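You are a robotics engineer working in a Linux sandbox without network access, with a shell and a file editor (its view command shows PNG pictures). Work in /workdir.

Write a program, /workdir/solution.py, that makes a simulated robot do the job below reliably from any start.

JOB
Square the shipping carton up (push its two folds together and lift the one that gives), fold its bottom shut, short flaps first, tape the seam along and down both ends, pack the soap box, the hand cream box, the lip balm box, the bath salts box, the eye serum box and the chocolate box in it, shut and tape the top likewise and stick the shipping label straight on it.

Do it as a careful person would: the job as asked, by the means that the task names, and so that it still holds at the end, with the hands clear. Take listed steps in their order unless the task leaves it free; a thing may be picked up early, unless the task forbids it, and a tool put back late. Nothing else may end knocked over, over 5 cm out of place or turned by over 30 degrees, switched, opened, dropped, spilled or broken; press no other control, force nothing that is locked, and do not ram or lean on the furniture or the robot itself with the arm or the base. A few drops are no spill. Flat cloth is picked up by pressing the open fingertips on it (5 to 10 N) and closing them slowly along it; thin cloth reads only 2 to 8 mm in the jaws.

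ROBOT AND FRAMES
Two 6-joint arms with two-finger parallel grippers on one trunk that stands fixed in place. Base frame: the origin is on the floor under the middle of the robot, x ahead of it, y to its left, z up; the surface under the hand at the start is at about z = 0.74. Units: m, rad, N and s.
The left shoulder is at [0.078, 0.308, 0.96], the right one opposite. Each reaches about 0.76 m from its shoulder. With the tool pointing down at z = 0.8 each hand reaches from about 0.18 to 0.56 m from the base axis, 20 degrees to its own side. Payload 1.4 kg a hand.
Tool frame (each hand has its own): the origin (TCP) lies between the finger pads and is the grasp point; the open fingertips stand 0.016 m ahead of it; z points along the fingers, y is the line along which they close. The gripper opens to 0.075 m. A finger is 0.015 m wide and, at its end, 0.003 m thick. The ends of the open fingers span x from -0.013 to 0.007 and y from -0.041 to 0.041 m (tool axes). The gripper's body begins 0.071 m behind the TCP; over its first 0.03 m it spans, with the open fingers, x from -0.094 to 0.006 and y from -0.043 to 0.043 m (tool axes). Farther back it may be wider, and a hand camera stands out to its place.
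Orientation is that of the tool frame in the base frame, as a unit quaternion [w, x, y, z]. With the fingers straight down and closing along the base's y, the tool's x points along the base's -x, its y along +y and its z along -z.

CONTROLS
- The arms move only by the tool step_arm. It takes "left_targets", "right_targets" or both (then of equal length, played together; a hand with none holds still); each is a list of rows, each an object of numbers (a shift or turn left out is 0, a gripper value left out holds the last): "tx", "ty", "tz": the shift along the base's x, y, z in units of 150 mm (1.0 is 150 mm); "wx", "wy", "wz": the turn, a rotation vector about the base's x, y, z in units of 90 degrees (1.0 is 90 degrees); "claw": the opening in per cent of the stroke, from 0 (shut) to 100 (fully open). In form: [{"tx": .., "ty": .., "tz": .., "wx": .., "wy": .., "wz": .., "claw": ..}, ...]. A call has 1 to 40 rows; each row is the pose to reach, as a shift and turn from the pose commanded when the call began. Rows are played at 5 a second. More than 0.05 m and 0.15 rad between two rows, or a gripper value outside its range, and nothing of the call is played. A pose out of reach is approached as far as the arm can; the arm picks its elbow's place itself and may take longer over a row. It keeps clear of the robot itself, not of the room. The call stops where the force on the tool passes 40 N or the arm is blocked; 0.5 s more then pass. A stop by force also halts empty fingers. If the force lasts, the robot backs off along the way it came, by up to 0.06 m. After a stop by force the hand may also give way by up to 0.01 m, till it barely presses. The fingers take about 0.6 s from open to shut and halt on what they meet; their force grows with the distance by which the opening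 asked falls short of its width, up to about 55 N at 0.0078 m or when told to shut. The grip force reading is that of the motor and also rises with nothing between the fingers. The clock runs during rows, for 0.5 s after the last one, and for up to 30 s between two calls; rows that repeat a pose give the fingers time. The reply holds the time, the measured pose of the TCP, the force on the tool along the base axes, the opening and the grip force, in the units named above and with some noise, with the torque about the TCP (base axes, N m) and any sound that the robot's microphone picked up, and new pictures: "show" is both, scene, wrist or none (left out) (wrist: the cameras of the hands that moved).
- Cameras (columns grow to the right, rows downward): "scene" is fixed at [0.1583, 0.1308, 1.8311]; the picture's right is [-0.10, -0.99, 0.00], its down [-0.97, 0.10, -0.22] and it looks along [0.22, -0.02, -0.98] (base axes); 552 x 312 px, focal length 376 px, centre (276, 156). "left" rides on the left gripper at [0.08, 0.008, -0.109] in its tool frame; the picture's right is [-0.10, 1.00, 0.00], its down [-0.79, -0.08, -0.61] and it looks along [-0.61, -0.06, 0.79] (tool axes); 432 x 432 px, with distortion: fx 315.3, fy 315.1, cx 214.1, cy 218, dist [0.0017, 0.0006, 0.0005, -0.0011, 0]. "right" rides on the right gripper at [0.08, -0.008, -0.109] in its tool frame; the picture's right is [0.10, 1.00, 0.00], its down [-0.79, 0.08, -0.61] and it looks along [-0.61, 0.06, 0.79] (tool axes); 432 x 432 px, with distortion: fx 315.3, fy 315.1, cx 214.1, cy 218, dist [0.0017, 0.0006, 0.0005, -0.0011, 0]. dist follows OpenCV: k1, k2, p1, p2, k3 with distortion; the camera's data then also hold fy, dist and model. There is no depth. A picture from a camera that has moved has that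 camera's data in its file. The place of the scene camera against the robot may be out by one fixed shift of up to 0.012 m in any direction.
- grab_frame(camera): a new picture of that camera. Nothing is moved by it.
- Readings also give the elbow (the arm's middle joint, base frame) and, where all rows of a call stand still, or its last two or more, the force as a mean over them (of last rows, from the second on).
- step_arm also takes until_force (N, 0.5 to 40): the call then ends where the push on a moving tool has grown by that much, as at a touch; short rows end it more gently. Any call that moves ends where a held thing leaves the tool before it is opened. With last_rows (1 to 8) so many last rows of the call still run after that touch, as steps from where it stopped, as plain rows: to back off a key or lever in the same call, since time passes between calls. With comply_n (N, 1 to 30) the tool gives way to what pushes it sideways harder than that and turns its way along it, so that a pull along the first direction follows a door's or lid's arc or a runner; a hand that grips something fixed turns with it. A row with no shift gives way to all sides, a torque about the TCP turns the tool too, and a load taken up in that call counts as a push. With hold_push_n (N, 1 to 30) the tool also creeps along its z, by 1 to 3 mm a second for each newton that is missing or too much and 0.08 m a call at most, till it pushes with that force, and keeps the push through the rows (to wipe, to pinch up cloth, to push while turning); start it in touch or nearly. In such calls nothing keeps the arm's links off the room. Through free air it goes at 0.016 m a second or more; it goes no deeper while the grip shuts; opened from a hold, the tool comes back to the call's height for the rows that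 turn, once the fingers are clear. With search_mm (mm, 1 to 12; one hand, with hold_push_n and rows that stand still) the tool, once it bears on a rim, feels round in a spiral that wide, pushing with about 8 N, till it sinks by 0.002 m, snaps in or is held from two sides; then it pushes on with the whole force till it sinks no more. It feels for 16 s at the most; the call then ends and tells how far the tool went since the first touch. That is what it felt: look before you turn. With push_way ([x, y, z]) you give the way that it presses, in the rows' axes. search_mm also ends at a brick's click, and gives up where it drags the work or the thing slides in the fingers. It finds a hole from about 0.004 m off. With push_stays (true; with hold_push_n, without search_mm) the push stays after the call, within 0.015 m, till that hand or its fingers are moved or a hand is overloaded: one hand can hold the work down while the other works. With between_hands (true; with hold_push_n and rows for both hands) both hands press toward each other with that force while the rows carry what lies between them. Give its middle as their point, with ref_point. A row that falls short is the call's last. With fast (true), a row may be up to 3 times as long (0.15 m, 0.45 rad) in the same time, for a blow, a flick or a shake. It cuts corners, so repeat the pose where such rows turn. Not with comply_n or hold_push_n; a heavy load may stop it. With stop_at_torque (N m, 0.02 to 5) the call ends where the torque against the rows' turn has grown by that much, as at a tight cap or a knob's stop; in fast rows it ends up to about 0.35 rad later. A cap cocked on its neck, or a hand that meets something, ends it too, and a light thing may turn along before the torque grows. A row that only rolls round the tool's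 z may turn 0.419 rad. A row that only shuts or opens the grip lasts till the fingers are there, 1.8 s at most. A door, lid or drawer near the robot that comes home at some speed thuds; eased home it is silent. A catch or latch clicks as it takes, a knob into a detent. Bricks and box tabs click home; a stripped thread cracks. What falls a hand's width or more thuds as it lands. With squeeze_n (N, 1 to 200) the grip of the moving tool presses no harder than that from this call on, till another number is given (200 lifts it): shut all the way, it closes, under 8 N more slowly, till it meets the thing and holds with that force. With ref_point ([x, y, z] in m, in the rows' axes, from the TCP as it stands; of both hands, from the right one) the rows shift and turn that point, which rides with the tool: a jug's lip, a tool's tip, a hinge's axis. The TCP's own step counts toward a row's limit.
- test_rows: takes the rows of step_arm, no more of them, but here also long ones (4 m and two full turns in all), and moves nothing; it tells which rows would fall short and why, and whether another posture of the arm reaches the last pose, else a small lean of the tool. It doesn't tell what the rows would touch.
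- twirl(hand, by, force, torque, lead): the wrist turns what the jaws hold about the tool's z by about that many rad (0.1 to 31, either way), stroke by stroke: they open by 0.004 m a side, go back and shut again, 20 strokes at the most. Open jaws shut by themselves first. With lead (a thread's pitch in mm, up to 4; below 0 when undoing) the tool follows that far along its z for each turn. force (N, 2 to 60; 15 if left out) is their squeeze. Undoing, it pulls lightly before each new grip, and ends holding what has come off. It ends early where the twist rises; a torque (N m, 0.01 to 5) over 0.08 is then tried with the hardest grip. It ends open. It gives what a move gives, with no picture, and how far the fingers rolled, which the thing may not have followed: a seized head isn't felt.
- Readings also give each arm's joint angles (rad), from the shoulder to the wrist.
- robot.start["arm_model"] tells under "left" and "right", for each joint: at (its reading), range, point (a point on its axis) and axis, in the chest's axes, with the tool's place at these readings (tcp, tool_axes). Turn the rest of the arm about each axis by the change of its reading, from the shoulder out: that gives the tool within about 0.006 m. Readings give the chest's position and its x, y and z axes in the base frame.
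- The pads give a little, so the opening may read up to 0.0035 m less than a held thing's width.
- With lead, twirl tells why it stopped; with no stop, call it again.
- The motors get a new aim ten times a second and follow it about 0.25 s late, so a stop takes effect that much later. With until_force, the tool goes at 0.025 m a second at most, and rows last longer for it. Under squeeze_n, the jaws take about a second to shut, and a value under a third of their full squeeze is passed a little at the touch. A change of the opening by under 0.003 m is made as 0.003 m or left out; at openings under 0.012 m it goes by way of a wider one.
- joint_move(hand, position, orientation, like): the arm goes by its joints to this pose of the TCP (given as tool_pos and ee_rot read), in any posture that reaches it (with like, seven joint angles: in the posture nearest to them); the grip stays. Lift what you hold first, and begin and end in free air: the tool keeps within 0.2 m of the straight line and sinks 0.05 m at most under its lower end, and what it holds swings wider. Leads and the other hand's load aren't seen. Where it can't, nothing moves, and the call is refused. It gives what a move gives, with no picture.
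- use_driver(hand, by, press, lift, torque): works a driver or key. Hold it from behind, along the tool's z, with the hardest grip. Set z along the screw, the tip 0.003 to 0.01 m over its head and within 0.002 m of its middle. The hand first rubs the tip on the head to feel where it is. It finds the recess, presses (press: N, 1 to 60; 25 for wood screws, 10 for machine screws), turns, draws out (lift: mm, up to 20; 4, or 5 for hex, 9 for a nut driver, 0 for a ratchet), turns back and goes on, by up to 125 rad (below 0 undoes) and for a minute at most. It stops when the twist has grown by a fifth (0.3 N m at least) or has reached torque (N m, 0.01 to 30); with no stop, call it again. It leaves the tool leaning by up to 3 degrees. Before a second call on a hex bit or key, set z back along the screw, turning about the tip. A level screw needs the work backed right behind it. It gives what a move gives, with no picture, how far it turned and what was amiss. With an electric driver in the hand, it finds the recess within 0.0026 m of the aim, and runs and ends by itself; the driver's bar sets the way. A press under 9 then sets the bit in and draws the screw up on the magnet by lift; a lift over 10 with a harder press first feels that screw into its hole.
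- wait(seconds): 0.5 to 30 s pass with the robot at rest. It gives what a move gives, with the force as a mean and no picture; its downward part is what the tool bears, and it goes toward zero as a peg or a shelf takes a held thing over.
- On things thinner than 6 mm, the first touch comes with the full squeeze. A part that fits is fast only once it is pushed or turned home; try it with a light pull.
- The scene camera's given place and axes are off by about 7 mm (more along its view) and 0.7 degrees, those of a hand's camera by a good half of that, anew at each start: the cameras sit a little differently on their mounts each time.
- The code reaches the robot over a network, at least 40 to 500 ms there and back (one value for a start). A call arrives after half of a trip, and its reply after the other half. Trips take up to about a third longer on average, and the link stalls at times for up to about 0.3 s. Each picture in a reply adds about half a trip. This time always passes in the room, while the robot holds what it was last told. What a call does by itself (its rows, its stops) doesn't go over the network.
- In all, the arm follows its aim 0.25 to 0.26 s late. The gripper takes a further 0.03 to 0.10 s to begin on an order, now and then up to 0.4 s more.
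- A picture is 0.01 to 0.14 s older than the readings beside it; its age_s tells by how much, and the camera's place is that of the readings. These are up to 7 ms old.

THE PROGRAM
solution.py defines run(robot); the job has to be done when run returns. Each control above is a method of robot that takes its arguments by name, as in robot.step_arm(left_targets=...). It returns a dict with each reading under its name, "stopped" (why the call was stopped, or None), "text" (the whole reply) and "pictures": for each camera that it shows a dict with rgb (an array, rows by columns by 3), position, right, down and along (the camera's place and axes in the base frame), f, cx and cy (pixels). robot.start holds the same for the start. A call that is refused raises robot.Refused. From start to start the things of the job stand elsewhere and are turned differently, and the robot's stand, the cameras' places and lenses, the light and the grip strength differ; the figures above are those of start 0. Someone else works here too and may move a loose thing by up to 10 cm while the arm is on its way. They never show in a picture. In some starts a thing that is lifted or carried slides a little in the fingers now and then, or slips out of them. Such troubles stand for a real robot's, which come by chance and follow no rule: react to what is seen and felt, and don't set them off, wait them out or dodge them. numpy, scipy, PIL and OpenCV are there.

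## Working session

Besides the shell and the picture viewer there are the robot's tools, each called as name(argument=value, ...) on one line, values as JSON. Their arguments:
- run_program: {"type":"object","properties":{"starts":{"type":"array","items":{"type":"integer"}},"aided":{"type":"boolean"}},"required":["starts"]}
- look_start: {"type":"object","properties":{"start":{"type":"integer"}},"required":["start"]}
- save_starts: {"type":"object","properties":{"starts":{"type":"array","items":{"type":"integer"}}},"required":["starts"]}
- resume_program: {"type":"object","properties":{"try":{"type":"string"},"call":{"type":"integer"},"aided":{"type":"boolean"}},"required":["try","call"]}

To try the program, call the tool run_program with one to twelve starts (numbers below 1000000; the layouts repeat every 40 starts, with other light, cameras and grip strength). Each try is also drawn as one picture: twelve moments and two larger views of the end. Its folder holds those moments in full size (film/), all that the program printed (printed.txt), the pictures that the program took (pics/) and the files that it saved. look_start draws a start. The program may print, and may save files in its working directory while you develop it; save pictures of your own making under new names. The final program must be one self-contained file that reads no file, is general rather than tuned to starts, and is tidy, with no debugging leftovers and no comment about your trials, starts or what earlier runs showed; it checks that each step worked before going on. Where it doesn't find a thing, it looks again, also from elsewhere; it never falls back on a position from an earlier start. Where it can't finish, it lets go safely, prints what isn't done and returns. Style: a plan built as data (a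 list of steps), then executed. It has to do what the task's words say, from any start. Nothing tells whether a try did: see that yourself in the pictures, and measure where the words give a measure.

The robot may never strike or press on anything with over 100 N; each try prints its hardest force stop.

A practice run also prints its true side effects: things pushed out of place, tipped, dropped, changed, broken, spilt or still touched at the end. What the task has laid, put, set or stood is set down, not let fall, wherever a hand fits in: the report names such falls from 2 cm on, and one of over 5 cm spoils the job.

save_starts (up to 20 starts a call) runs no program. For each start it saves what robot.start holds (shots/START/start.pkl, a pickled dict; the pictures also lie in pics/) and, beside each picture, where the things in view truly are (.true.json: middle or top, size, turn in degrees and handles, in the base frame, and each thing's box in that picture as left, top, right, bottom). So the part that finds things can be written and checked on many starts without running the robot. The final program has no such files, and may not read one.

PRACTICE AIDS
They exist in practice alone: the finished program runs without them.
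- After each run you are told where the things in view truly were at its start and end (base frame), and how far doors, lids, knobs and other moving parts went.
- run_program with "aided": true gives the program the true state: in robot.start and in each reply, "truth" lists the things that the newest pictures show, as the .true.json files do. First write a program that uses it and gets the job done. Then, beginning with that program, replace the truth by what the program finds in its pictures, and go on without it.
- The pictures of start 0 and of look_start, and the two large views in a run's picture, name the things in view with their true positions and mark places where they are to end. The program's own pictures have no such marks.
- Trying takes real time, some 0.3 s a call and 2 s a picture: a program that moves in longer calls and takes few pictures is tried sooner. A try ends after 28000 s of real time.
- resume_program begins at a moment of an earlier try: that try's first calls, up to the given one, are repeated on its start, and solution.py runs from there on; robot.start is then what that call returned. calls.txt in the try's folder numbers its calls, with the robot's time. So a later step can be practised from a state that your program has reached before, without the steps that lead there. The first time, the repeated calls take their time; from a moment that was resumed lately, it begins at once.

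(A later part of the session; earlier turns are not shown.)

```bash
cd /workdir; cat src/e_job.py src/f_fold.py src/y_plan.py src/z_dev.py dev/build.py
```

```text
# ---------------------------------------------------------------- looking over the bench

# Camera places and wrist rolls that together tell an arm's errors apart; y is for the left arm.
CALIBRATION_VIEWS = [((0.30, 0.28, 1.08), 35), ((0.46, 0.35, 1.10), 100), ((0.45, 0.35, 1.03), -100),
                     ((0.24, 0.43, 1.08), -100), ((0.20, 0.21, 1.21), -100)]
BOX_REGION, GUN_REGION = (0.15, 0.78, 0.05, 0.66), (0.15, 0.7, -0.6, 0.0)


class Job:
    """The robot, and what is known of the things."""

    def __init__(self, robot):
        self.rig = Rig(robot)
        self.flat = self.carton = self.label = self.gun = self.gun_home = self.spot = None
        self.hinge = HINGE_BOTTOM_UP
        self.boxes = {}


def look(rig, **gazes):
    """A picture from each hand, given its camera's place, what to look at, and the wrist's roll."""
    rig.swing(**{hand: rig.arms[hand].gaze(*gaze) for hand, gaze in gazes.items()})
    return [rig.view(hand) for hand in gazes]


def mirrored(hand, point):
    return V(point[0], SIDE[hand] * point[1], point[2])


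def found(fit, count, share=0.6):
    return fit.count >= count and fit.share >= share


def look_for_flat(job):
    rig = job.rig
    rig.swing(**{hand: rig.home(hand) for hand in HANDS})
    views = [rig.view(hand) for hand in HANDS]
    for y in (0.1, -0.15, None):
        fit = find_flat(views)
        if found(fit, 40, 0.25):
            job.flat = Place(fit.x[0], fit.x[1], wrap(fit.x[2], 180))
            return views
        if y is not None:
            views = look(rig, **{hand: (mirrored(hand, (0.28, 0.25, 1.15)), V(0.42, y, TABLE)) for hand in HANDS})
    raise Trouble("the flat carton is not to be seen")


def calibrate(job):
    views = look_for_flat(job)
    for stations in zip(CALIBRATION_VIEWS, CALIBRATION_VIEWS[::-1]):
        views += look(job.rig, **{hand: (mirrored(hand, eye), job.flat(z=TABLE), roll)
                                  for hand, (eye, roll) in zip(HANDS, stations)})
    fit = fit_arms(views, job.flat)
    if not found(fit, 500, 0.85):
        raise Trouble("the views of the flat carton do not agree")
    job.flat = Place(*fit.x[:3])


def take_stock(job):
    """Find the boxes, the tape gun and the label, and choose where to work."""
    middle, left, right = job.flat(0.02, 0, TABLE), [], []
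    for back, aside, ahead in ((0.2, 0, -0.07), (0.17, -0.1, 0.08), (0.25, 0.08, 0), (0.1, 0, 0.12), (0.2, -0.05, -0.15)):
        targets = {"left": middle + V(ahead, 0.33, 0), "right": middle + V(ahead / 2 - 0.02, -0.37, 0.03)}
        views = look(job.rig, **{hand: (target + V(ahead / -2 - back, SIDE[hand] * aside, 0.36), target)
                                 for hand, target in targets.items()})
        left.append(views[0])
        right.append(views[1])
        if len(left) < 2:
            continue
        boxes = {box.name: find_box(left, box, BOX_REGION) for box in BOXES}
        gun, label = find_gun(right, GUN_REGION), find_label(right, GUN_REGION)
        if all(found(fit, 30) for fit in (*boxes.values(), gun, label)):
            break
    else:
        raise Trouble("not all the things are to be seen")
    job.boxes = {name: Place(*fit.x) for name, fit in boxes.items()}
    job.gun = job.gun_home = Place(*gun.x)
    job.label = Place(*label.x)
    nearest = min(corner[1] for box in BOXES for corner in job.boxes[box.name].carry(box_solid(box)) if corner[0] < 0.53)
    job.spot = Place(0.41, min(max(0.02, job.label.y + 0.38), nearest - 0.16), 15)


def look_at_carton(job, flaps=None, hands=HANDS):
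    """Find the standing carton anew; flaps tells how they are expected to lean."""
    expected, views = job.carton._replace(flaps=flaps or job.carton.flaps), []
    for back, aside, height, roll in ((0.13, 0.24, 0.27, -40), (0.21, 0.17, 0.33, -70), (0.05, 0.3, 0.22, -20)):
        target = expected.place(z=job.hinge - 0.03)
        views += look(job.rig, **{hand: (target + mirrored(hand, (-back, aside, height)), target, roll) for hand in hands})
        if len(views) < 2:
            continue
        for far in (False, True):
            fit = find_carton(views, job.hinge, expected, far)
            if found(fit, 120, 0.7):
                job.carton = Carton(Place(*fit.x[:2], wrap(fit.x[2], 180)), fit.x[3], tuple(fit.x[4:]))
                return views
    raise Trouble("the carton does not stand as it should")


# ---------------------------------------------------------------- making up the carton

FOLD = 0.185


def slant(hand, yaw, pitch, lean, roll=0):
    """Fingers pointing down, but ahead by pitch and towards the other hand by lean."""
    return Rz(yaw) @ Ry(-pitch) @ Rx(-SIDE[hand] * lean) @ Rz(SIDE[hand] * roll) @ DOWN


def both(pose, **extra):
    """A stage in which each hand has the aim pose(hand, side)."""
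    return {hand: pose(hand, SIDE[hand]) for hand in HANDS} | extra


def shut(stage):
    return {hand: stage[hand]._replace(claw=0) for hand in HANDS if hand in stage}


def make_room(job, grip):
    """Nudge aside what lies so near a fold that a slanted finger would land on it."""
    flat, stages = job.flat, [{}, {"step": 0.008}, {"step": 0.006}, {}, {"step": 0.03}]
    things = {"left": [job.boxes[box.name].carry(box_solid(box)) for box in BOXES],
              "right": [job.gun.carry(GUN_ROLL), job.gun.carry(GUN_HANDLE)]}
    for hand, room in (("left", 0.054), ("right", 0.04)):
        side, R = SIDE[hand], slant(hand, flat.yaw, 18, -12)
        lane = [flat(grip + x, side * (FOLD + y)) for x in (-0.018, 0, 0.015, 0.03) for y in np.arange(0, room, 0.004)]
        if min(gap(lane, thing) for thing in things[hand]) < 0:
            for stage, (y, z) in zip(stages, ((-0.008, 0.78), (-0.008, 0.757), (room, 0.755), (0.01, 0.757), (0.01, 0.83))):
                stage[hand] = aim(flat(grip, side * (FOLD + y), z), R)
    if stages[0]:
        job.rig.swing(**{hand: target.shifted(0.07 * UP) for hand, target in shut(stages[0]).items()})
        job.rig.move(*stages, step=0.02)


def square_up(job):
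    """Push the folds together, lift the one that gives, open the sleeve past square and stand it bottom up."""
    if job.carton:
        look_for_flat(job)
    rig, flat = job.rig, job.flat
    grip = np.clip(0.3 - min(flat(0, FOLD)[0], flat(0, -FOLD)[0]), -0.02, 0.02)
    goal = Place(0.43, max(job.spot.y, job.gun.y + 0.23), 0)
    make_room(job, grip)
    start = {"left": slant("left", flat.yaw, 15, 35), "right": slant("right", flat.yaw, 20, 6)}

    def beside(z, **extra):
        return both(lambda hand, side: aim(flat(grip, side * (FOLD + 0.013), z), start[hand]), **extra)

    rig.swing(**shut(beside(0.85)))
    rig.move(beside(0.76, step=0.025), beside(0.735, step=0.005))
    floor = {hand: rig.point(hand)[2] for hand in HANDS}
    if max(floor.values()) > TABLE + 0.009:
        raise Trouble("a finger did not get down to the table")

    def push(force, lift, down):
        left, right = flat(grip, FOLD + 0.004, floor["left"] + lift), flat(grip, -FOLD - 0.009, floor["right"] + 0.001)
        way = unit(right - left)
        return {"left": aim(left, start["left"], force * way - down * UP), "right": aim(right, start["right"], -force * way - UP)}

    def hold(middle, heading, span, rise, force, slants):
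        way = Rz(heading) @ V(0, span, rise)
        return both(lambda hand, side: aim(middle + side * way / 2, slants[hand], -side * force * unit(way)))

    def opened(front, side_wall, force, step):
        """The two lower walls rise by these angles from the corner that stays on the table."""
        share = ramp(front + side_wall, 35, 135)
        left = V(0.2215 * cosd(front) + 0.004, floor["left"] + 0.2215 * sind(front))
        right = V(-0.149 * cosd(side_wall) - 0.007, floor["right"] - 0.004 + 0.149 * sind(side_wall))
        middle = mix(flat(grip, -0.0025), goal(0.01), share) + UP * (left + right)[1] / 2
        yaw = mix(flat.yaw, 0, share)
        slants = {"left": slant("left", yaw, 15 - 10 * share, 35 + 10 * share),
                  "right": slant("right", yaw, 20 - 15 * share, 6 + 39 * share)}
        return hold(middle, yaw, *(left - right), force, slants) | {"step": step}

    def aloft(z, pitch, roll, heading=0, force=8, span=0.17, step=0.02):
        slants = {hand: slant(hand, 0.45 * heading, pitch, 45, roll) for hand in HANDS}
        return hold(goal(z=z - grip - 0.02), heading, span, 0, force, slants) | {"step": step}

    rig.move(beside(TABLE + 0.008), push(3, 0, 2), push(21, 0, 2))
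    rig.move(push(21, 0.022, 0), step=0.006)
    rig.move(opened(11, 4, 21, 0.008), opened(11, 12, 15, 0.008), opened(10, 25, 11, 0.008))
    rig.move(*(opened(*shape, 0.015) for shape in ((15, 42, 7), (27, 58, 5), (38, 78, 5), (42, 93, 6), (42, 93, 8))))
    job.carton = Carton(goal, 0, (0, 0, 0, 0))
    rig.wait(2)
    rig.move(aloft(0.92, 5, 5), aloft(0.955, 0, 30), aloft(0.955, -8, 55), aloft(0.93, -12, 70), aloft(0.905, -12, 78),
             aloft(0.897, -2, 84, 34), aloft(0.878, -2, 84, 34, step=0.006))
    rig.move(aloft(0.881, 0, 80, 34, 2, 0.19, 0.012), aloft(0.881, 10, 70, 34, 0, 0.31, 0.012),
             aloft(0.89, 15, 55, 26, 0, 0.37), aloft(1.0, 15, 30, 15, 0, 0.42, 0.035))


def stands_square(job):
    look_at_carton(job)
    return abs(job.carton.skew) < 20


def fold_short_flaps(job):
    """Fold both short flaps in well past level and hold them there, so that they stay about level."""
    rig, place = job.rig, job.carton.place

    def pressed(angle, force, out=0, up=0, **extra):
        def pose(hand, side):
            rise, face = V(0, -side * sind(angle), cosd(angle)), V(0, side * cosd(angle), sind(angle))
            point = place(*(V(0, side * HALF_LENGTH, job.hinge + up) + 0.052 * rise + (0.008 + out) * face))
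            R = slant(hand, place.yaw, 25 - 0.08 * angle, np.interp(angle, (0, 90, 135), (45, 35, 27)))
            return aim(point, R, -force * place.axes @ face)
        return both(pose, **extra)

    rig.swing(**shut(pressed(0, 0, 0.07, 0.03)))
    rig.move(pressed(0, 0, 0.02, step=0.03), pressed(0, 0), *(pressed(angle, 6) for angle in (0, 30, 60, 90, 115, 135)))
    rig.wait(12)
    rig.move(*(pressed(angle, 0) for angle in (110, 80, 50, 20)), pressed(0, 0, 0.05, 0.05), step=0.02)


def short_flaps_down(job):
    look_at_carton(job, (85, 85) + job.carton.flaps[2:])
    return min(job.carton.flaps[:2]) > 60


def fold_long_flaps(job):
    """Crease the near flap and then the far one; each time the other hand keeps the carton from sliding."""
    rig, place, hinge = job.rig, job.carton.place, job.hinge

    def flap(hand, angle, across=0, down=0, out=0, up=0, aside=0):
        def by_angle(*values):
            return np.interp(angle, (0, 55, 90), values)

        side = SIDE[hand]
        rise, face = V(-side * sind(angle), 0, cosd(angle)), V(side * cosd(angle), 0, sind(angle))
        point = V(side * HALF_WIDTH, side * aside, hinge + up) + by_angle(0.058, 0.054, 0.048) * rise + (0.01 + out) * face
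        if hand == "left":
            R = slant(hand, place.yaw, by_angle(18, 10, 10) + 60 * aside, by_angle(52, 48, 40), -25)
        else:
            R = slant(hand, place.yaw, by_angle(50, 45, 35), by_angle(35, 30, 20))
        return aim(place(*point), R, place.axes @ V(-side * across, 0, -down))

    def flaps(far, near, across=0, down_far=0, down_near=0, **where):
        return {"left": flap("left", far, across, down_far, **where), "right": flap("right", near, across, down_near, **where)}

    def wall(across=0, out=0, up=0):
        return aim(place(-HALF_WIDTH - 0.008 - out, 0, hinge + up - 0.02), slant("right", place.yaw, 45, 35, 35),
                   place.axes @ V(across, 0, 0))

    rig.swing(**shut(flaps(0, 0, out=0.02, up=0.05, aside=0.17)))
    rig.move(flaps(0, 0, out=0.025, up=0.012, aside=0.12) | {"step": 0.03}, flaps(0, 0, out=0.025, up=0.012) | {"step": 0.025},
             flaps(0, 0), flaps(5, 5, 5), flaps(22, 25, 7.5, 2, 3), flaps(22, 55, 5, 2, 7), flaps(18, 88, 1, 1, 8),
             flaps(15, 88, 0, 0, 10))
    rig.wait(5)
    rig.move(flaps(12, 88), flaps(12, 60), flaps(12, 45, out=0.005), {"left": flap("left", 12), "right": wall(0, 0.02, 0.05)},
             {"right": wall(0, 0.015)}, {"right": wall()}, step=0.015)
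    rig.move(*({"left": flap("left", angle, across, down), "right": wall(across)}
               for angle, across, down in ((25, 4, 2), (50, 5, 5), (70, 3, 7), (88, 0, 10))))
    rig.wait(5)
    rig.move({"left": flap("left", 88), "right": wall()}, {"left": flap("left", 65), "right": wall(0, 0.015)},
             {"left": flap("left", 45, out=0.01), "right": wall(0, 0.02, 0.03)},
             {"left": flap("left", 45, out=0.02, up=0.04, aside=0.15), "right": wall(0, 0.03, 0.1), "step": 0.03})


def long_flaps_creased(job):
    look_at_carton(job, (85, 85, 50, 50))
    return min(job.carton.flaps[2:]) > 38


# ---------------------------------------------------------------- the plan

Step = namedtuple("Step", "name action check arguments", defaults=(None, ()))
TRIES = 3
PLAN = [
    Step("calibrate the arms", calibrate),
    Step("find the things", take_stock),
    Step("square the carton up", square_up, stands_square),
    Step("fold the short bottom flaps", fold_short_flaps, short_flaps_down),
    Step("fold the long bottom flaps", fold_long_flaps, long_flaps_creased),
]


def back_off(job):
    """Lift the hands straight up, out of whatever they were doing."""
    rig = job.rig
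    lifts = {}
    for hand in HANDS:
        p, R = rig.pose(hand)
        lifts[hand] = aim(V(p[0], p[1] + 0.03 * SIDE[hand], max(p[2], job.hinge + 0.11)), R, ref=ZERO)
    rig.move(lifts, step=0.02, may_stop=True)


def attempt(job, step):
    """Do a step until its check holds.  Returns what went wrong last, or None."""
    reason = None
    for _ in range(TRIES):
        try:
            if reason:
                back_off(job)
            step.action(job, *step.arguments)
            if step.check is None or step.check(job, *step.arguments):
                return None
            reason = "its check failed"
        except (Trouble, job.rig.robot.Refused) as trouble:
            reason = str(trouble)
        print(f"{step.name}: {reason}")
    return reason


def run(robot):
    job = Job(robot)
    for number, step in enumerate(PLAN):
        if attempt(job, step):
            back_off(job)
            print("Not done: " + "; ".join(later.name for later in PLAN[number:]))
            return
    print("Done.")


# ================================================================ dev harness
import pickle as _pk, io as _io, zlib as _zl, base64 as _b64, traceback as _tb
np.set_printoptions(suppress=True, linewidth=200)
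def T(*a):
    with open("trace.txt", "a") as f: print(*a, file=f)
class _P(_pk.Pickler):
    def persistent_id(s, o):
        if isinstance(o, type) and globals().get(o.__name__) is o: return o.__name__
        if isinstance(o, Spy): return "SPY"
class _U(_pk.Unpickler):
    def persistent_load(s, n): return globals()[n]
def truth_line(tr, only=None):
    out = []; fl = []
    for t in tr or []:
        n = t["name"]
        if n.startswith("shipping carton") and "now" in t: w = n.split()[2:4]; fl.append(w[0][0].upper() + w[1][0] + f"{t['now']:g}")
        elif n == "shipping carton": out.append(f"C{t['centre']} y{t['yaw']:g} t{t['tilt']}")
        elif n == "shipping carton inside": out.append(f"in{t['top']}")
        elif only and any(k in n for k in only) and "centre" in t: out.append(f"{n.split()[-1 if 'box' not in n else 0]}{t['centre']} y{t.get('yaw')} t{t.get('tilt')}")
    return " ".join(out + sorted(fl))
class Spy:
    def __init__(s, robot): s.r = robot; s.start = robot.start; s.Refused = robot.Refused; s.n = 0; s.t = robot.start.get("t", 0); s.truth = None
    def __getattr__(s, name):
        def call(**k):
            try: rep = getattr(s.r, name)(**k)
            except s.Refused as e: T("REFUSED", str(e)[:200]); raise
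            s.n += 1; s.t = rep.get("t", s.t); s.truth = rep.get("truth")
            extra = [l[:140] for l in rep["text"].split("\n") if not l.startswith(("t:", "left_", "right_", "left joints", "right joints", "chest", "truth", "stops so far", "picture"))]
            if name == "grab_frame": T(f"[{s.n}] {k['camera']} t={s.t:.0f}", truth_line(s.truth, DEV.get("show")))
            elif extra: T(f"[{s.n}] NOTE", extra)
            with open("log.pkl", "ab") as f: _pk.dump(dict(n=s.n, call=name, **{a: v for a, v in rep.items() if a != "pictures"}), f)
            return rep
        return call
_play, _move, _locate, _fit_arms = Rig.play, Rig.move, locate, fit_arms
def play(s, paths, **o):
    r = _play(s, paths, **o); line = f"[{s.robot.n}] t={s.robot.t:.0f}"
    for h, path in paths.items():
        a = path[-1]; p, R = s.pose(h); give = max(np.degrees(np.linalg.norm(rotation_vector(s.arms[h].pose(s.arms[h].solve(t)[0])[1] @ t.R.T))) for t in path)
        line += f" | {h[0]} {(p + R @ a.ref).round(3)} e{((p + R @ a.ref - a.point) * 1000).round(0)} r{np.degrees(np.linalg.norm(rotation_vector(R @ a.R.T))):.0f} F{V(*s.reading[h + '_contact_force']).round(0)} op{s.opening(h) * 1000:.0f}" + (f" GIVE{give:.0f}" if give > 2 else "")
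    T(line.replace(". ", " ").replace(".]", "]"), r or "")
    return r
def move(s, *stages, **o):
    if not DEV.get("watching"): return _move(s, *stages, **o)
    k = DEV.get("split", 99)
    for i in range(0, len(stages), k):
        r = _move(s, *stages[i:i + k], **o); s.robot.grab_frame(camera="scene")
        if r: return r
def locate(*a, **k):
    f = _locate(*a, **k); T("    fit", None if f.x is None else f.x.round(3), f"share {f.share:.2f} n {f.count}"); return f
def fit_arms(*a):
    f = _fit_arms(*a); T("    arms", f.x[:3].round(3), f"share {f.share:.2f} n {f.count}", np.degrees(f.x[3:9]).round(1), np.degrees(f.x[21:27]).round(1)); return f
Rig.play, Rig.move = play, move
_print = print
def print(*a, file=None):
    if file: return _print(*a, file=file)
    _print(*a); T("PRINT", *a)
def run(robot):
    global SPY
    SPY = Spy(robot); first = 0; key = next(iter(DEV["states"]), None)
    if key in DEV.get("states", {}):
        key = min(DEV["states"], key=lambda t: abs(t - robot.start.get("t", t)))
        first, SPY.n, job = _U(_io.BytesIO(_zl.decompress(_b64.b64decode(DEV["states"][key])))).load()
        for k, v in Job(SPY).__dict__.items(): job.__dict__.setdefault(k, v)
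    else: job = Job(SPY)
    if "before" in DEV: DEV["before"](job)
    for k in range(first, min(DEV.get("stop", 99), len(PLAN))):
        T(f"==== {k} {PLAN[k].name}"); DEV["watching"] = k in DEV.get("watch", ())
        try: bad = attempt(job, PLAN[k])
        except Exception: T(_tb.format_exc()); print(_tb.format_exc()[-150:]); return
        if bad: print("FAILED", k, PLAN[k].name); break
        job.rig.reading.pop("pictures", None); b = _io.BytesIO(); _P(b).dump((k + 1, SPY.n, job))
        with open(f"state_{k + 1}.txt", "w") as f: f.write(f"{SPY.n} {round(SPY.t, 2)} " + _b64.b64encode(_zl.compress(b.getvalue())).decode())
    else: print("ok", SPY.n, round(SPY.t))
    if "after" in DEV: DEV["after"](job)
"""build.py [final] [stop=N] [watch=a,b] [split=k] [show=box,gun] [tries=n] [from=RUN_START:STEP ...] [extra=file]"""
import sys,glob,py_compile
src=''.join(open(f).read() for f in sorted(glob.glob('/workdir/src/[a-y]_*.py')))
if 'final' not in sys.argv:
    D={'states':{}}; extra=''
    for a in sys.argv[1:]:
        k,v=a.split('=')
        if k=='from':
            run,step=v.split(':'); r,_,st=run.partition('_'); d=glob.glob(f'/workdir/runs/{int(r):03d}_start{st or "*"}')[0]; n,t,b=open(f'{d}/state_{step}.txt').read().split(); D['states'][float(t)]=b; print('resume',d.split('/')[-1],'call',n)
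        elif k=='watch': D[k]=[int(x) for x in v.split(',')]
        elif k=='show': D[k]=v.split(',')
        elif k=='extra': extra+=open(v).read()
        elif k=='tries': extra+=f'\nTRIES = {v}\n'
        else: D[k]=int(v)
    src+=f'\nDEV = {D!r}\n'+open('/workdir/src/z_dev.py').read()+extra
open('/workdir/solution.py','w').write(src); py_compile.compile('/workdir/solution.py',doraise=True); print(len(src.split('\n')),'lines')
```

```bash
cd /workdir; cat dev/lib1.py dev/lib2.py dev/lib3.py; grep -n "class Gun" -A45 dev/lib0.py; grep -n "def gunR" -A12 dev/lib0.py; cat dev/fake.py dev/load.py dev/geo.py dev/mont.py
```

```text
def erect(b, c, yaw, goal, xo=-0.02, look=lambda *a: None):
    Y = Rz(yaw); P = lambda y, z: V(c[0], c[1], 0) + Y @ V(xo, y, z)
    L = Finger(b, 'left', Y @ Ry(-15) @ Rx(-35) @ DOWN); R = Finger(b, 'right', Y @ Ry(-20) @ Rx(6) @ DOWN)
    sync(b, [dict(left=L(P(0.128, 0.83)), right=R(P(-0.278, 0.83)), step=0.035), dict(left=L(P(0.128, 0.757)), right=R(P(-0.278, 0.757)), step=0.02), dict(left=L(P(0.128, 0.733)), right=R(P(-0.278, 0.733)), step=0.005)], claw=0)
    zl = L.at()[2]; zr = R.at()[2]
    def push(F, up, w=0):
        A, C = P(0.113, zl + up), P(-0.268, zr + 0.001); d = unit(C - A)
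        return dict(left=L(A, F * d - V(0, 0, w)), right=R(C, -F * d - V(0, 0, 1)))
    sync(b, [dict(left=L(P(0.128, zl + 0.003)), right=R(P(-0.278, zr + 0.005))), push(3, 0, 2), push(21, 0, 2)])
    sync(b, [push(21, 0.022)], step=0.006)
    def hold(m, psi, span, rise, F, pl, pr, ll, lr, roll=0, hy=None):
        d = Rz(psi) @ V(0, span, rise); u = unit(d); Z = Rz(psi if hy is None else hy)
        return dict(left=L(m + d / 2, -F * u, R=Z @ Ry(-pl) @ Rx(-ll) @ Rz(roll) @ DOWN), right=R(m - d / 2, F * u, R=Z @ Ry(-pr) @ Rx(lr) @ Rz(-roll) @ DOWN))
    m0 = P(-0.0775, 0); m1 = V(goal[0] + 0.01, goal[1], 0)
    def shape(al, be, F):
        a, e = math.radians(al), math.radians(be); k = min(1, max(0, (al + be - 35) / 100))
        A = V(0.2215 * math.cos(a) + 0.003, zl + 0.2215 * math.sin(a)); C = V(-0.149 * math.cos(e) - 0.006, zr - 0.004 + 0.149 * math.sin(e))
        m = m0 + (m1 - m0) * k + V(0, 0, (A[1] + C[1]) / 2)
        return hold(m, yaw * (1 - k), A[0] - C[0], A[1] - C[1], F, 15 - 10 * k, 20 - 15 * k, 35 + 10 * k, 6 + 39 * k)
    sync(b, [shape(11, 4, 21), shape(11, 12, 15), shape(10, 25, 11)], step=0.008)
    sync(b, [shape(15, 42, 7), shape(27, 58, 5), shape(38, 78, 5), shape(42, 93, 6), shape(42, 93, 8)], step=0.015); look('135')
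    g = V(goal[0], goal[1], 0); air = lambda m, z, F, p, r, psi=0, span=0.16: hold(m + V(0, 0, z), psi, span, 0, F, p, p, 45, 45, r, psi * 0.45)
    sync(b, [air(m1, 0.92, 8, 5, 5), air(m1, 0.955, 8, 0, 30)], step=0.02)
    sync(b, [air(g, 0.955, 8, -8, 55)], step=0.02)
    sync(b, [air(g, 0.93, 8, -12, 70), air(g, 0.905, 8, -12, 78), air(g, 0.897, 8, -2, 84, 34)], step=0.02); look('air3')
    sync(b, [air(g, 0.88, 8, -2, 84, 34)], step=0.006)
    sync(b, [air(g, 0.883, 2, 0, 80, 34, 0.18), air(g, 0.883, 0, 10, 70, 34, 0.30), air(g, 0.89, 0, 15, 55, 26, 0.35)], step=0.012); look('free')
def upright(b):
    for cam in ('scene', 'left', 'right'):
        b.grab(cam); T = {t['name'][16:]: t for t in b.last['truth'] if t['name'].startswith('shipping carton')}
        if '' in T and 'inside' in T:
            c = V(*T['inside']['top']); c[2] = T['']['centre'][2]; a = wall_angle(b) or 90; yaw = T['']['yaw'] + 90
            return c + Rz(yaw) @ V(0, -0.075 * math.cos(math.radians(a)), 0), (yaw + 90) % 180 - 90
def shorts(b, c, yaw, zh, look, angles=((0, 30), (60, 90), (115, 135)), r=0.052):
    Y = Rz(yaw); F = {h: Finger(b, h, DOWN) for h in HANDS}
    def pose(ph, f, out=0, up=0):
        a = math.radians(ph); d = {}
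        for h in HANDS:
            s = SIDE[h]; n = V(0, s * math.cos(a), math.sin(a))
            tip = V(c[0], c[1], zh + up) + Y @ (V(0, s * (0.11 - r * math.sin(a)), r * math.cos(a)) + n * (0.006 + out))
            d[h] = F[h](tip, -f * Y @ n, R=Y @ Ry(-25 + 0.08 * ph) @ Rx(-s * np.interp(ph, [0, 90, 135], [45, 35, 27])) @ DOWN)
        return d
    sync(b, [dict(pose(0, 0, 0.05), step=0.03), pose(0, 0)], claw=0)
    for aa in angles: sync(b, [pose(a, 6) for a in aa]); look(aa)
    sync(b, [pose(a, 0) for a in (110, 80, 50, 20)] + [pose(0, 0, 0.04, 0.02)], step=0.02); look('off')
def longs(b, c, yaw, zh, look):
    Y = Rz(yaw); F = {h: Finger(b, h, DOWN) for h in HANDS}; o = V(c[0], c[1], zh)
    def flap(h, ph, fx=0, dn=0, out=0, up=0, side=0):
        a = math.radians(ph); k = lambda *v: np.interp(ph, [0, 55, 90], v); s = SIDE[h]; n = V(s * math.cos(a), 0, math.sin(a)); r = k(0.058, 0.054, 0.048)
        tip = o + Y @ (V(s * (0.075 - r * math.sin(a)), s * side, up + r * math.cos(a)) + n * (0.01 + out))
        R = Ry(-k(18, 10, 10) - 60 * side) @ Rx(-k(52, 48, 40)) @ Rz(-25) if s > 0 else Ry(-k(50, 45, 35)) @ Rx(k(35, 30, 20))
        return F[h](tip, Y @ V(-s * fx, 0, -dn), R=Y @ R @ DOWN)
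    def both(far, near, fx=0, dl=0, dr=0, **k): return dict(left=flap('left', far, fx, dl, **k), right=flap('right', near, fx, dr, **k))
    wall = lambda fx=0, out=0, up=0: F['right'](o + Y @ V(-0.083 - out, 0, up - 0.02), Y @ V(fx, 0, 0), R=Y @ Ry(-45) @ Rx(35) @ Rz(-35) @ DOWN)
    sync(b, [dict(both(0, 0, out=0.02, up=0.005, side=0.15), step=0.03), dict(both(0, 0, out=0.025, up=0.012), step=0.025)], claw=0)
    sync(b, [both(0, 0), both(5, 5, 5), both(22, 25, 7.5, 2, 3), both(22, 55, 5, 2, 7), both(18, 88, 1, 1, 8), both(15, 88, 0, 0, 10)]); look('near')
    b.take(b.r.wait(seconds=5))
    sync(b, [both(12, 88), both(12, 60), both(12, 45, out=0.005), dict(left=flap('left', 12), right=wall(0, 0.02, 0.05)), dict(left=flap('left', 12), right=wall(0, 0.015)), dict(left=flap('left', 12), right=wall())], step=0.015); look('wall')
    for st in ([(25, 4, 2), (50, 5, 5)], [(70, 3, 7), (88, 0, 10)]):
        sync(b, [dict(left=flap('left', ph, fx, dn), right=wall(fx)) for ph, fx, dn in st]); look(st)
    b.take(b.r.wait(seconds=5))
    sync(b, [dict(left=flap('left', 88), right=wall()), dict(left=flap('left', 65), right=wall(0, 0.015)), dict(left=flap('left', 45, out=0.01), right=wall(0, 0.02, 0.03)), dict(left=flap('left', 45, out=0.02, side=0.13), right=wall(0, 0.03, 0.08), step=0.03)], step=0.012); look('off')
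def take_gun(b, c0, yaw, c1=V(0.36, -0.22, 0.769)):
    G0 = Rz(yaw); up = V(0, 0, 1); T = Ry(-10) @ DOWN; g1 = V(-0.075, -0.018, -0.004); p = c0 + G0 @ g1
    jgo(b, right=(p + 0.16 * up, G0 @ T), claw=70)
    b.go(right=(p + 0.03 * up, G0 @ T)); b.go(right=(p, G0 @ T), step=0.01); b.grip('right', 0); brief(b, 'grip', ['right'])
    gun = Gun(b, T, g1); G1 = Rz(-42); O = V(0, 0, 0)
    b.go(right=[gun(c0 + 0.005 * up, G0, O), gun(c0 + 0.03 * up, G0, O), gun(c1 + 0.03 * up, G1, O)], step=0.015)
    b.go(right=[gun(c1 + 0.002 * up, G1, O), gun(c1, G1, O, wt=0)], step=0.006); b.grip('right', 70)
    b.go(right=(b.cmd['right'][0] + 0.12 * up, None)); b.grab('scene'); t = b.truth('blue tape gun'); print(t)
    if t: c1 = V(*t['centre']); G1 = Rz(t['yaw'])
    T = Rz(180) @ DOWN; p = c1 + G1 @ GRIP
    jgo(b, right=(p + 0.12 * up, G1 @ T))
    b.go(right=(p + 0.02 * up, G1 @ T)); b.go(right=(p, G1 @ T), step=0.01); b.settle('right', p, G1 @ T, 1); b.grip('right', 0); brief(b, 'grip', ['right'])
    gun = Gun(b, T)
    b.go(right=[gun(c1 + 0.005 * up, G1, O), gun(c1 + 0.22 * up, G1, O)], step=0.02)
    jgo(b, right=gun(V(0.44, -0.22, 0.88), gunR(-95))); brief(b, 'up', ['right'])
    return gun
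BUTT = V(-0.153, -0.018, 0)
def strip(b, gun, c, yaw, zt, look=lambda: None):
    Y = Rz(yaw); o = V(c[0], c[1], zt)
    def G(y, z, U, fy=0, fz=0, x=0, sg=0): return gun(o + Y @ V(x, y, z), gunR(U, 90 + yaw + sg), F=Y @ V(0, fy, fz), wt=4.3)
    at = lambda: Y.T @ (gun.at() - o)
    def st(tag, *ps, step=0.012, **kw):
        rep = b.go(right=list(ps), step=step, kw=kw); print(f'[{b.n}]', tag, 'roller', (at() * 1000).round(0), b.force('right').round(0))
        return 'snap' in rep['text']
    L = Finger(b, 'left', Y @ Rx(-35) @ Rz(-90) @ DOWN)
    b.go(left=L(o + Y @ V(0, 0.05, 0.0), (0, -4, -24)), step=0.02)
    st('near', G(-0.14, -0.046, -40), step=0.02)
    st('wall', G(-0.115, -0.044, -40), G(-0.112, -0.043, -40, 7))
    st('up', G(-0.112, 0.004, -40, 7), step=0.008)
    st('over', G(-0.112, 0.012, -44, 1), G(-0.112, 0.032, -75), G(-0.105, 0.035, -104), G(-0.09, 0.03, -104))
    st('roll', G(-0.085, 0.018, -104), G(-0.08, 0.018, -104, 1, -8), G(-0.035, 0.018, -102, 2, -8))
    b.go(left=[L(o + Y @ V(0, 0.07, 0.0)), L(o + Y @ V(0, 0.12, 0.005)), L(o + Y @ V(-0.02, 0.29, 0.02))], step=0.03)
    st('roll', G(0.10, 0.018, -102, 2, -8), G(0.115, 0.02, -95), G(0.15, 0.02, -80), step=0.015)
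    for z, U in ((0.0, -75), (-0.01, -70), (-0.02, -65)):
        if st('cut', G(0.15, z, U)): break
    look()
    st('away', G(0.16, 0.06, -85), step=0.02)
def spin(b, gun, c, yaw, goal, zt, look=lambda: None, F=6):
    """half a turn of the carton between the left fingertip and the gun's butt"""
    L = Finger(b, 'left', DOWN); z = zt - 0.028
    def pose(m, al, rho, f=0, up=0):
        d = Rz(al) @ V(0, 1, 0); m = V(m[0], m[1], z + up)
        RL = Rz(al * (0.6 if al > 0 else 0.3)) @ Ry(-18) @ Rx(-48) @ DOWN
        G = Ry(-10 - 0.2 * al) @ Rz(-90 + 0.25 * al) @ Ry(-20)
        return dict(left=L(m + d * (rho + 0.003), -f * d, R=RL), right=gun(m - d * (rho + 0.006 * abs(math.sin(math.radians(al)))), G, BUTT, f * d, wt=4.3))
    p = pose(c, yaw, 0.16, 0, 0.06); jgo(b, right=p['right']); b.go(left=p['left'], claw=0)
    steps = [(c, yaw, 45, 0.1135, None), (goal, -45, 45, 0.0785, 10), (goal, -45, 0, 0.1135, -10)]
    for m, a0, a1, rho, corner in steps:
        ps = [dict(pose(m, a0, 0.15) if corner is None else pose(m, corner, 0.168), step=0.035)]
        ps += [dict(pose(m, a0, rho + 0.02), step=0.035), pose(m, a0, rho), pose(m, a0, rho, F)]
        ps += [dict(pose(m + (goal - m) * k, a0 + (a1 - a0) * k, rho, F), step=0.018) for k in np.linspace(0, 1, 7)[1:]]
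        ps += [pose(goal, a1, rho), pose(goal, a1, rho + 0.02)]
        sync(b, ps); look()
    sync(b, [dict(pose(goal, 0, 0.165, 0, 0.06), step=0.03)])
def straddle(b, c, yaw, zt):
    Y = Rz(yaw); o = V(c[0], c[1], zt); L = Finger(b, 'left', Y @ Rx(-35) @ Rz(-90) @ DOWN)
    jgo(b, left=L(o + Y @ V(0, 0.08, 0.06)), claw=55); b.go(left=L(o + Y @ V(0, 0.05, 0.0)), step=0.015)
def park(b, gun, c1=V(0.36, -0.22, 0.769), yaw=-42):
    O = V(0, 0, 0); up = V(0, 0, 1); G1 = Rz(yaw)
    b.go(right=gun(V(0.44, -0.2, 1.0), gunR(-95)), step=0.04)
    jgo(b, right=gun(c1 + 0.22 * up, G1, O)); b.go(right=gun(c1 + 0.02 * up, G1, O), step=0.03)
    b.go(right=[gun(c1 + 0.002 * up, G1, O), gun(c1, G1, O, wt=0)], step=0.006); b.grip('right', 70)
    b.go(right=(b.cmd['right'][0] + 0.12 * up, None))
def flip(b, c, yaw, goal, gyaw, look=lambda: None, F=8, th=(232, 142)):
    """two quarter turns about the long axis: the open left fingers turn one end wall, the right fingertip is the pivot"""
    L = Finger(b, 'left', DOWN, (0.007, 0, 0.016)); R = Finger(b, 'right', DOWN)
    def pose(m, ya, z, t, f=0, out=0):
        Y = Rz(ya); d = Y @ V(0, 1, 0); m = V(m[0], m[1], z)
        return dict(left=L(m + d * (0.1135 + out), -f * d, R=Y @ Ry(-t) @ Rx(-128) @ Rz(90) @ DOWN), right=R(m - d * (0.1155 + out), f * d, R=Y @ Ry(-20) @ Rx(45) @ DOWN))
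    p = pose(c, yaw, 0.92, th[0], 0, 0.06)
    b.play({'left': jline('left', b.cmd['left'], p['left'], claw=66), 'right': jline('right', b.cmd['right'], p['right'], claw=0)})
    mid = V(0.415, 0.01, 0); my = 6
    for (m0, y0, z0), (m1, y1, z1), top in (((c, yaw, 0.845), (mid, my, 0.8185), 0.895), ((mid, my, 0.8185), (goal, gyaw, 0.811), 0.872)):
        sync(b, [dict(pose(m0, y0, z0, th[0], 0, 0.02), step=0.03), pose(m0, y0, z0, th[0]), pose(m0, y0, z0, th[0], F), pose(m0, y0, z0, th[0], F)]); brief(b, 'held')
        ps = [pose(m0, y0, z0 + 0.02, th[0], F)]
        for k, z in ((0.15, top - 0.01), (0.35, top), (0.55, top), (0.8, top - 0.02), (1, z1 + 0.015)):
            ps.append(dict(pose(m0 + (m1 - m0) * k, y0 + (y1 - y0) * k, z, th[0] + (th[1] - th[0]) * k, F), step=0.02))
        sync(b, ps); brief(b, 'turned'); look()
        sync(b, [dict(pose(m1, y1, z1 - 0.004, th[1], F), step=0.005), pose(m1, y1, z1 - 0.002, th[1]), pose(m1, y1, z1, th[1], 0, 0.02)]); brief(b, 'down'); look()
    sync(b, [dict(pose(goal, gyaw, 0.93, 170, 0, 0.07), step=0.03)])
def spread(b, c, yaw, zh, look=lambda: None, to=115, r=0.05):
    Y = Rz(yaw); F = {h: Finger(b, h, DOWN) for h in HANDS}
    def pose(ph, f, out=0, up=0):
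        a = math.radians(ph); d = {}
        for h in HANDS:
            s = SIDE[h]; n = V(0, -s * math.cos(a), math.sin(a))
            tip = V(c[0], c[1], zh + up) + Y @ (V(0, s * (0.11 + r * math.sin(a)), r * math.cos(a)) + n * (0.004 + out))
            d[h] = F[h](tip, -f * Y @ n, R=Y @ Ry(-15) @ Rx(-s * np.interp(ph, [0, 60, 115], [14, 14, 22])) @ DOWN)
        return d
    p = pose(0, 0, 0.025, 0.06); b.play({h: jline(h, b.cmd[h], p[h], claw=0) for h in HANDS})
    sync(b, [dict(pose(0, 0, 0.02), step=0.02), pose(0, 0), pose(10, 4), pose(30, 5), pose(60, 6), pose(90, 6), pose(to, 6)]); brief(b, 'spread'); look()
    b.take(b.r.wait(seconds=8)); look()
    sync(b, [pose(to, 0), pose(90, 0), pose(60, 0), pose(40, 0, 0.005), pose(30, 0, 0.01, 0.03)], step=0.015); look()
252:class Gun:
253-    def __init__(s, b, T, grip=GRIP): s.b, s.T, s.g = b, T, grip
254-    def __call__(s, at, G, ref=ROLLER, F=(0, 0, 0), wt=4.6):
255-        o = np.array(at) - G @ ref; p = o + G @ s.g; F = np.array(F, float); W = V(0, 0, wt)
256-        return s.b.bias('right', p, G @ s.T, F + W, M=np.cross(o + G @ COM - p, W) + np.cross(np.array(at) - p, F))
257-    def at(s, ref=ROLLER):
258-        p, R = s.b.pose('right'); return p + R @ s.T.T @ (ref - s.g)
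259-def look_pose(hand, eye, at, up=(0, 0, -1), off=20):
260-    sg = 1 if hand == "right" else -1
261-    along = unit([-0.61, 0.06 * sg, 0.79]); down = unit([-0.79, 0.08 * sg, -0.61]); a = math.radians(off)
262-    C = frame(along * math.cos(a) - down * math.sin(a), y=down)
263-    R = frame(np.array(at) - np.array(eye), y=-np.array(up, float)) @ C.T
264-    return np.array(eye) - R @ V(0.08, -0.008 * sg, -0.109), R
265-SIDE = {'left': 1, 'right': -1}
266-def turn(b, c0, yaw0, c1, yaw1, sense=1, p0=65, p1=-22, lean=52, roll=-80, F=6, half=0.1135, zc=0.90, look=None):
267-    """c0: grip middle now, c1: grip middle after the quarter turn"""
268-    if sense < 0: p0, p1 = p1, p0
269-    def pose(c, yaw, pitch, F, out=0):
270-        Y = Rz(yaw); d = {}
271-        for h in HANDS:
272-            s = SIDE[h]; R = Y @ Ry(-pitch) @ Rx(-s * lean) @ Rz(-s * roll) @ DOWN
273-            d[h] = Finger(b, h, R, (0.004, 0, 0.016))(c + Y @ V(0, s * (half + out), 0), Y @ V(0, -s * F, 0))
274-        return d
275-    up = V(0, 0, 1)
276-    sync(b, [pose(c0 + 0.05 * up, yaw0, p0, 0, 0.07)], step=0.03, claw=0)
277-    sync(b, [dict(pose(c0, yaw0, p0, 0, 0.025), step=0.025), pose(c0, yaw0, p0, 0), pose(c0, yaw0, p0, F)]); brief(b, 'held'); look and look()
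278-    ps = []
279-    for k in np.linspace(0, 1, 9):
280-        c = c0 + (c1 - c0) * k; a = math.radians(90 * k)
281-        c[2] += 0.012 + (zc - 0.012 - (c0[2] + c1[2]) / 2) * math.sin(2 * a) ** 0.7 * (0 < k < 1)
282-        ps.append(dict(pose(c, yaw0 + (yaw1 - yaw0) * k, p0 + (p1 - p0) * k, F), step=0.02))
283-    for pp in ([ps] if not look else [ps[:2], ps[2:4], ps[4:6], ps[6:8], ps[8:]]): sync(b, pp); brief(b, 'turned'); look and look()
284-    sync(b, [dict(pose(c1 - 0.006 * up, yaw1, p1, F), step=0.005), pose(c1 - 0.003 * up, yaw1, p1, 0), pose(c1, yaw1, p1, 0, 0.025)]); brief(b, 'down'); look and look()
249:def gunR(U, sig=90):
250-    u = V(0, math.cos(math.radians(U)), math.sin(math.radians(U))); w = V(-1, 0, 0)
251-    return Rz(sig - 90) @ np.stack([u, np.cross(w, u), w], 1)
252-class Gun:
253-    def __init__(s, b, T, grip=GRIP): s.b, s.T, s.g = b, T, grip
254-    def __call__(s, at, G, ref=ROLLER, F=(0, 0, 0), wt=4.6):
255-        o = np.array(at) - G @ ref; p = o + G @ s.g; F = np.array(F, float); W = V(0, 0, wt)
256-        return s.b.bias('right', p, G @ s.T, F + W, M=np.cross(o + G @ COM - p, W) + np.cross(np.array(at) - p, F))
257-    def at(s, ref=ROLLER):
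258-        p, R = s.b.pose('right'); return p + R @ s.T.T @ (ref - s.g)
259-def look_pose(hand, eye, at, up=(0, 0, -1), off=20):
260-    sg = 1 if hand == "right" else -1
261-    along = unit([-0.61, 0.06 * sg, 0.79]); down = unit([-0.79, 0.08 * sg, -0.61]); a = math.radians(off)
"""ideal robot for dry runs: reports lean given away and clearances"""
exec(open('/workdir/dev/load.py').read()); import geo
from scipy.spatial import cKDTree
class Fake:
    class Refused(Exception): pass
    def __init__(s):
        s.start={'t':0,'text':''}; s.t=0
        for h in HANDS: s.set(s.start,h,HOME); s.start[h+'_opening']=0.075
    def set(s,d,h,q):
        p,R=Arm(h).pose(q); x,y,z,w=Rotation.from_matrix(R).as_quat(); d.update({h+'_tool_pos':p,h+'_ee_rot':[w,x,y,z],h+'_joint angles':np.insert(q,2,0),h+'_contact_force':[0,0,0]})
    def wait(s,seconds): s.t+=seconds; return {'text':''}
LOG=[]
def cloud(rig,h,q,op):
    p,R,_,pts=rig.arms[h].chain(q); P,tip=geo.hand_points(h,op); return P@R.T+p,tip
def fplay(s,paths,**o):
    W={}; rec={}
    for h in HANDS:
        op=s.opening(h); W[h]=[]
        if h not in paths: W[h]=[cloud(s,h,s.q(h),op)[0]]*len(next(iter(paths.values()))); continue
        give=miss=jump=0; ql=s.q(h)
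        for t in paths[h]:
            q=s.arms[h].solve(t)[0]; p,R=s.arms[h].pose(q); op=op if t.claw is None else max(t.claw,getattr(s,'held',{}).get(h,0)); jump=max(jump,np.abs(q-ql).max()); ql=q
            give=max(give,np.degrees(np.linalg.norm(rotation_vector(R@t.R.T)))); miss=max(miss,np.linalg.norm(p+R@t.ref-t.point)); P,tip=cloud(s,h,q,op); W[h].append(P)
        s.robot.set(s.reading,h,q); s.reading[h+'_opening']=op; s.aims[h]=t._replace(claw=None)
        ob=[(V(0,0,0.24),np.eye(3),V(2,2,0.5)),(V(0,0,0.5),np.eye(3),V(0.18,0.45,0.39))]+getattr(s,'obst',[])
        D=np.array([np.min([geo.box_dist(w,*b) for b in ob],0) for w in W[h]]); rec[h]=(give,miss*1000,D[:,tip].min()*1000,D[:,~tip].min()*1000,jump)
    hh=min(cKDTree(a).query(c)[0].min() for a,c in list(zip(W['left'],W['right']))[::2]); s.robot.t+=0.2*len(W['left'])+0.7
    LOG.append((rec,hh*1000,len(W['left'])))
Rig.play=fplay
def report(full=False):
    if full:
        for rec,hh,n in LOG: print(f'  {n:3d} rows',' '.join(f"{h[0]}: give {r[0]:2.0f} miss {r[1]:2.0f} tip {r[2]:3.0f} body {r[3]:3.0f} dq {r[4]:.2f} |" for h,r in rec.items()),f'hands {hh:.0f}')
    s=' '.join(f"{h[0]} give {max([r[h][0] for r,_,_ in LOG if h in r]+[0]):2.0f} miss {max([r[h][1] for r,_,_ in LOG if h in r]+[0]):2.0f} body {min([r[h][3] for r,_,_ in LOG if h in r]+[999]):3.0f} |" for h in HANDS)+f" hands {min(x[1] for x in LOG):.0f}"; LOG.clear(); return s
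def fake_job(n):
    d=layouts()[n]; job=Job(Fake()); job.flat,job.gun,job.gun_home,job.label,job.boxes=d['flat'],d['gun'],d['gun'],d['label'],d['boxes']
    nearest=min(c[1] for b in BOXES for c in job.boxes[b.name].carry(box_solid(b)) if c[0]<0.53); job.spot=Place(0.41,min(max(0.02,job.label.y+0.38),nearest-0.16),15); return job
def solid_ob(place,z0,z1,hx,hy): return (place(z=(z0+z1)/2),place.axes,V(hx,hy,(z1-z0)/2))
import sys,pickle,glob,time,json,os
sys.path.insert(0,'/workdir/dev')
for _f in sorted(glob.glob('/workdir/src/[a-y]_*.py')): exec(compile(open(_f).read(),_f,'exec'))
np.set_printoptions(suppress=True,linewidth=200)
def overlay(view,rgb,solids,col=(255,0,255)):
    im=rgb.copy()
    for sh in solids:
        px=view.project(sh); S=outline(px,im.shape[:2],4)
        for u in between(px,S): cv2.circle(im,(int(round(u[0])),int(round(u[1]))),0,col,-1)
    return im
def sheet(ims,cols,path='/tmp/m.png',sc=1):
    ims=[cv2.resize(i,None,fx=sc,fy=sc,interpolation=cv2.INTER_AREA if sc<1 else cv2.INTER_CUBIC) for i in ims]; ims+=[ims[0]*0]*(-len(ims)%cols)
    cv2.imwrite(path,np.vstack([np.hstack(ims[i:i+cols]) for i in range(0,len(ims),cols)])[...,::-1])
def layouts():
    L=pickle.load(open('/workdir/dev/lay.pkl','rb'))
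    return {n:{k:(Place(*v) if k!='boxes' else {a:Place(*b) for a,b in v.items()}) for k,v in d.items()} for n,d in L.items()}
import numpy as np
def hand_points(h, op):
    P = []; tip = []
    for z in np.linspace(0.016, -0.071, 12):
        d = 0.016 - z; t = 0.003 + d * 0.23
        for x in np.linspace(0.007, -0.008 - d, 2 + int(d / 0.015)):
            for y in (op / 2, min(op / 2 + t, max(0.043, op / 2 + 0.005))):
                for s in (1, -1): P.append((x, s * y, z)); tip.append(d < 0.02)
    for z in np.linspace(-0.071, -0.10, 3):
        for x in np.linspace(-0.094, 0.006, 6):
            for y in np.linspace(-0.043, 0.043, 5): P.append((x, y, z)); tip.append(False)
    for z in np.linspace(-0.10, -0.2, 6):
        for a in np.linspace(0, 6.28, 10): P.append((-0.044 + 0.036 * np.cos(a), 0.036 * np.sin(a), z)); tip.append(False)
    for x in np.linspace(0.0, 0.10, 7):
        for y in (-0.02, 0.02):
            for z in (-0.105, -0.135): P.append((x, y, z)); tip.append(False)
    return np.array(P), np.array(tip)
def box_dist(P, c, R, half):
    d = np.abs((P - c) @ R) - half
    return np.linalg.norm(np.maximum(d, 0), axis=1) + np.minimum(d.max(1), 0)
import sys,cv2,glob,numpy as np
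out=sys.argv[1]; cols=int(sys.argv[2]); sc=float(sys.argv[3]); fs=sys.argv[4:]
ims=[]
for f in fs:
    im=cv2.imread(f); im=cv2.resize(im,None,fx=sc,fy=sc,interpolation=cv2.INTER_CUBIC if sc>1 else cv2.INTER_AREA)
    cv2.putText(im,f.split('/')[-1][:-4],(3,14),0,0.45,(0,255,255),1); ims.append(im)
h=max(i.shape[0] for i in ims); w=max(i.shape[1] for i in ims)
rows=(len(ims)+cols-1)//cols
M=np.zeros((rows*h,cols*w,3),np.uint8)
for k,i in enumerate(ims): M[k//cols*h:k//cols*h+i.shape[0],k%cols*w:k%cols*w+i.shape[1]]=i
cv2.imwrite(out,M)
```

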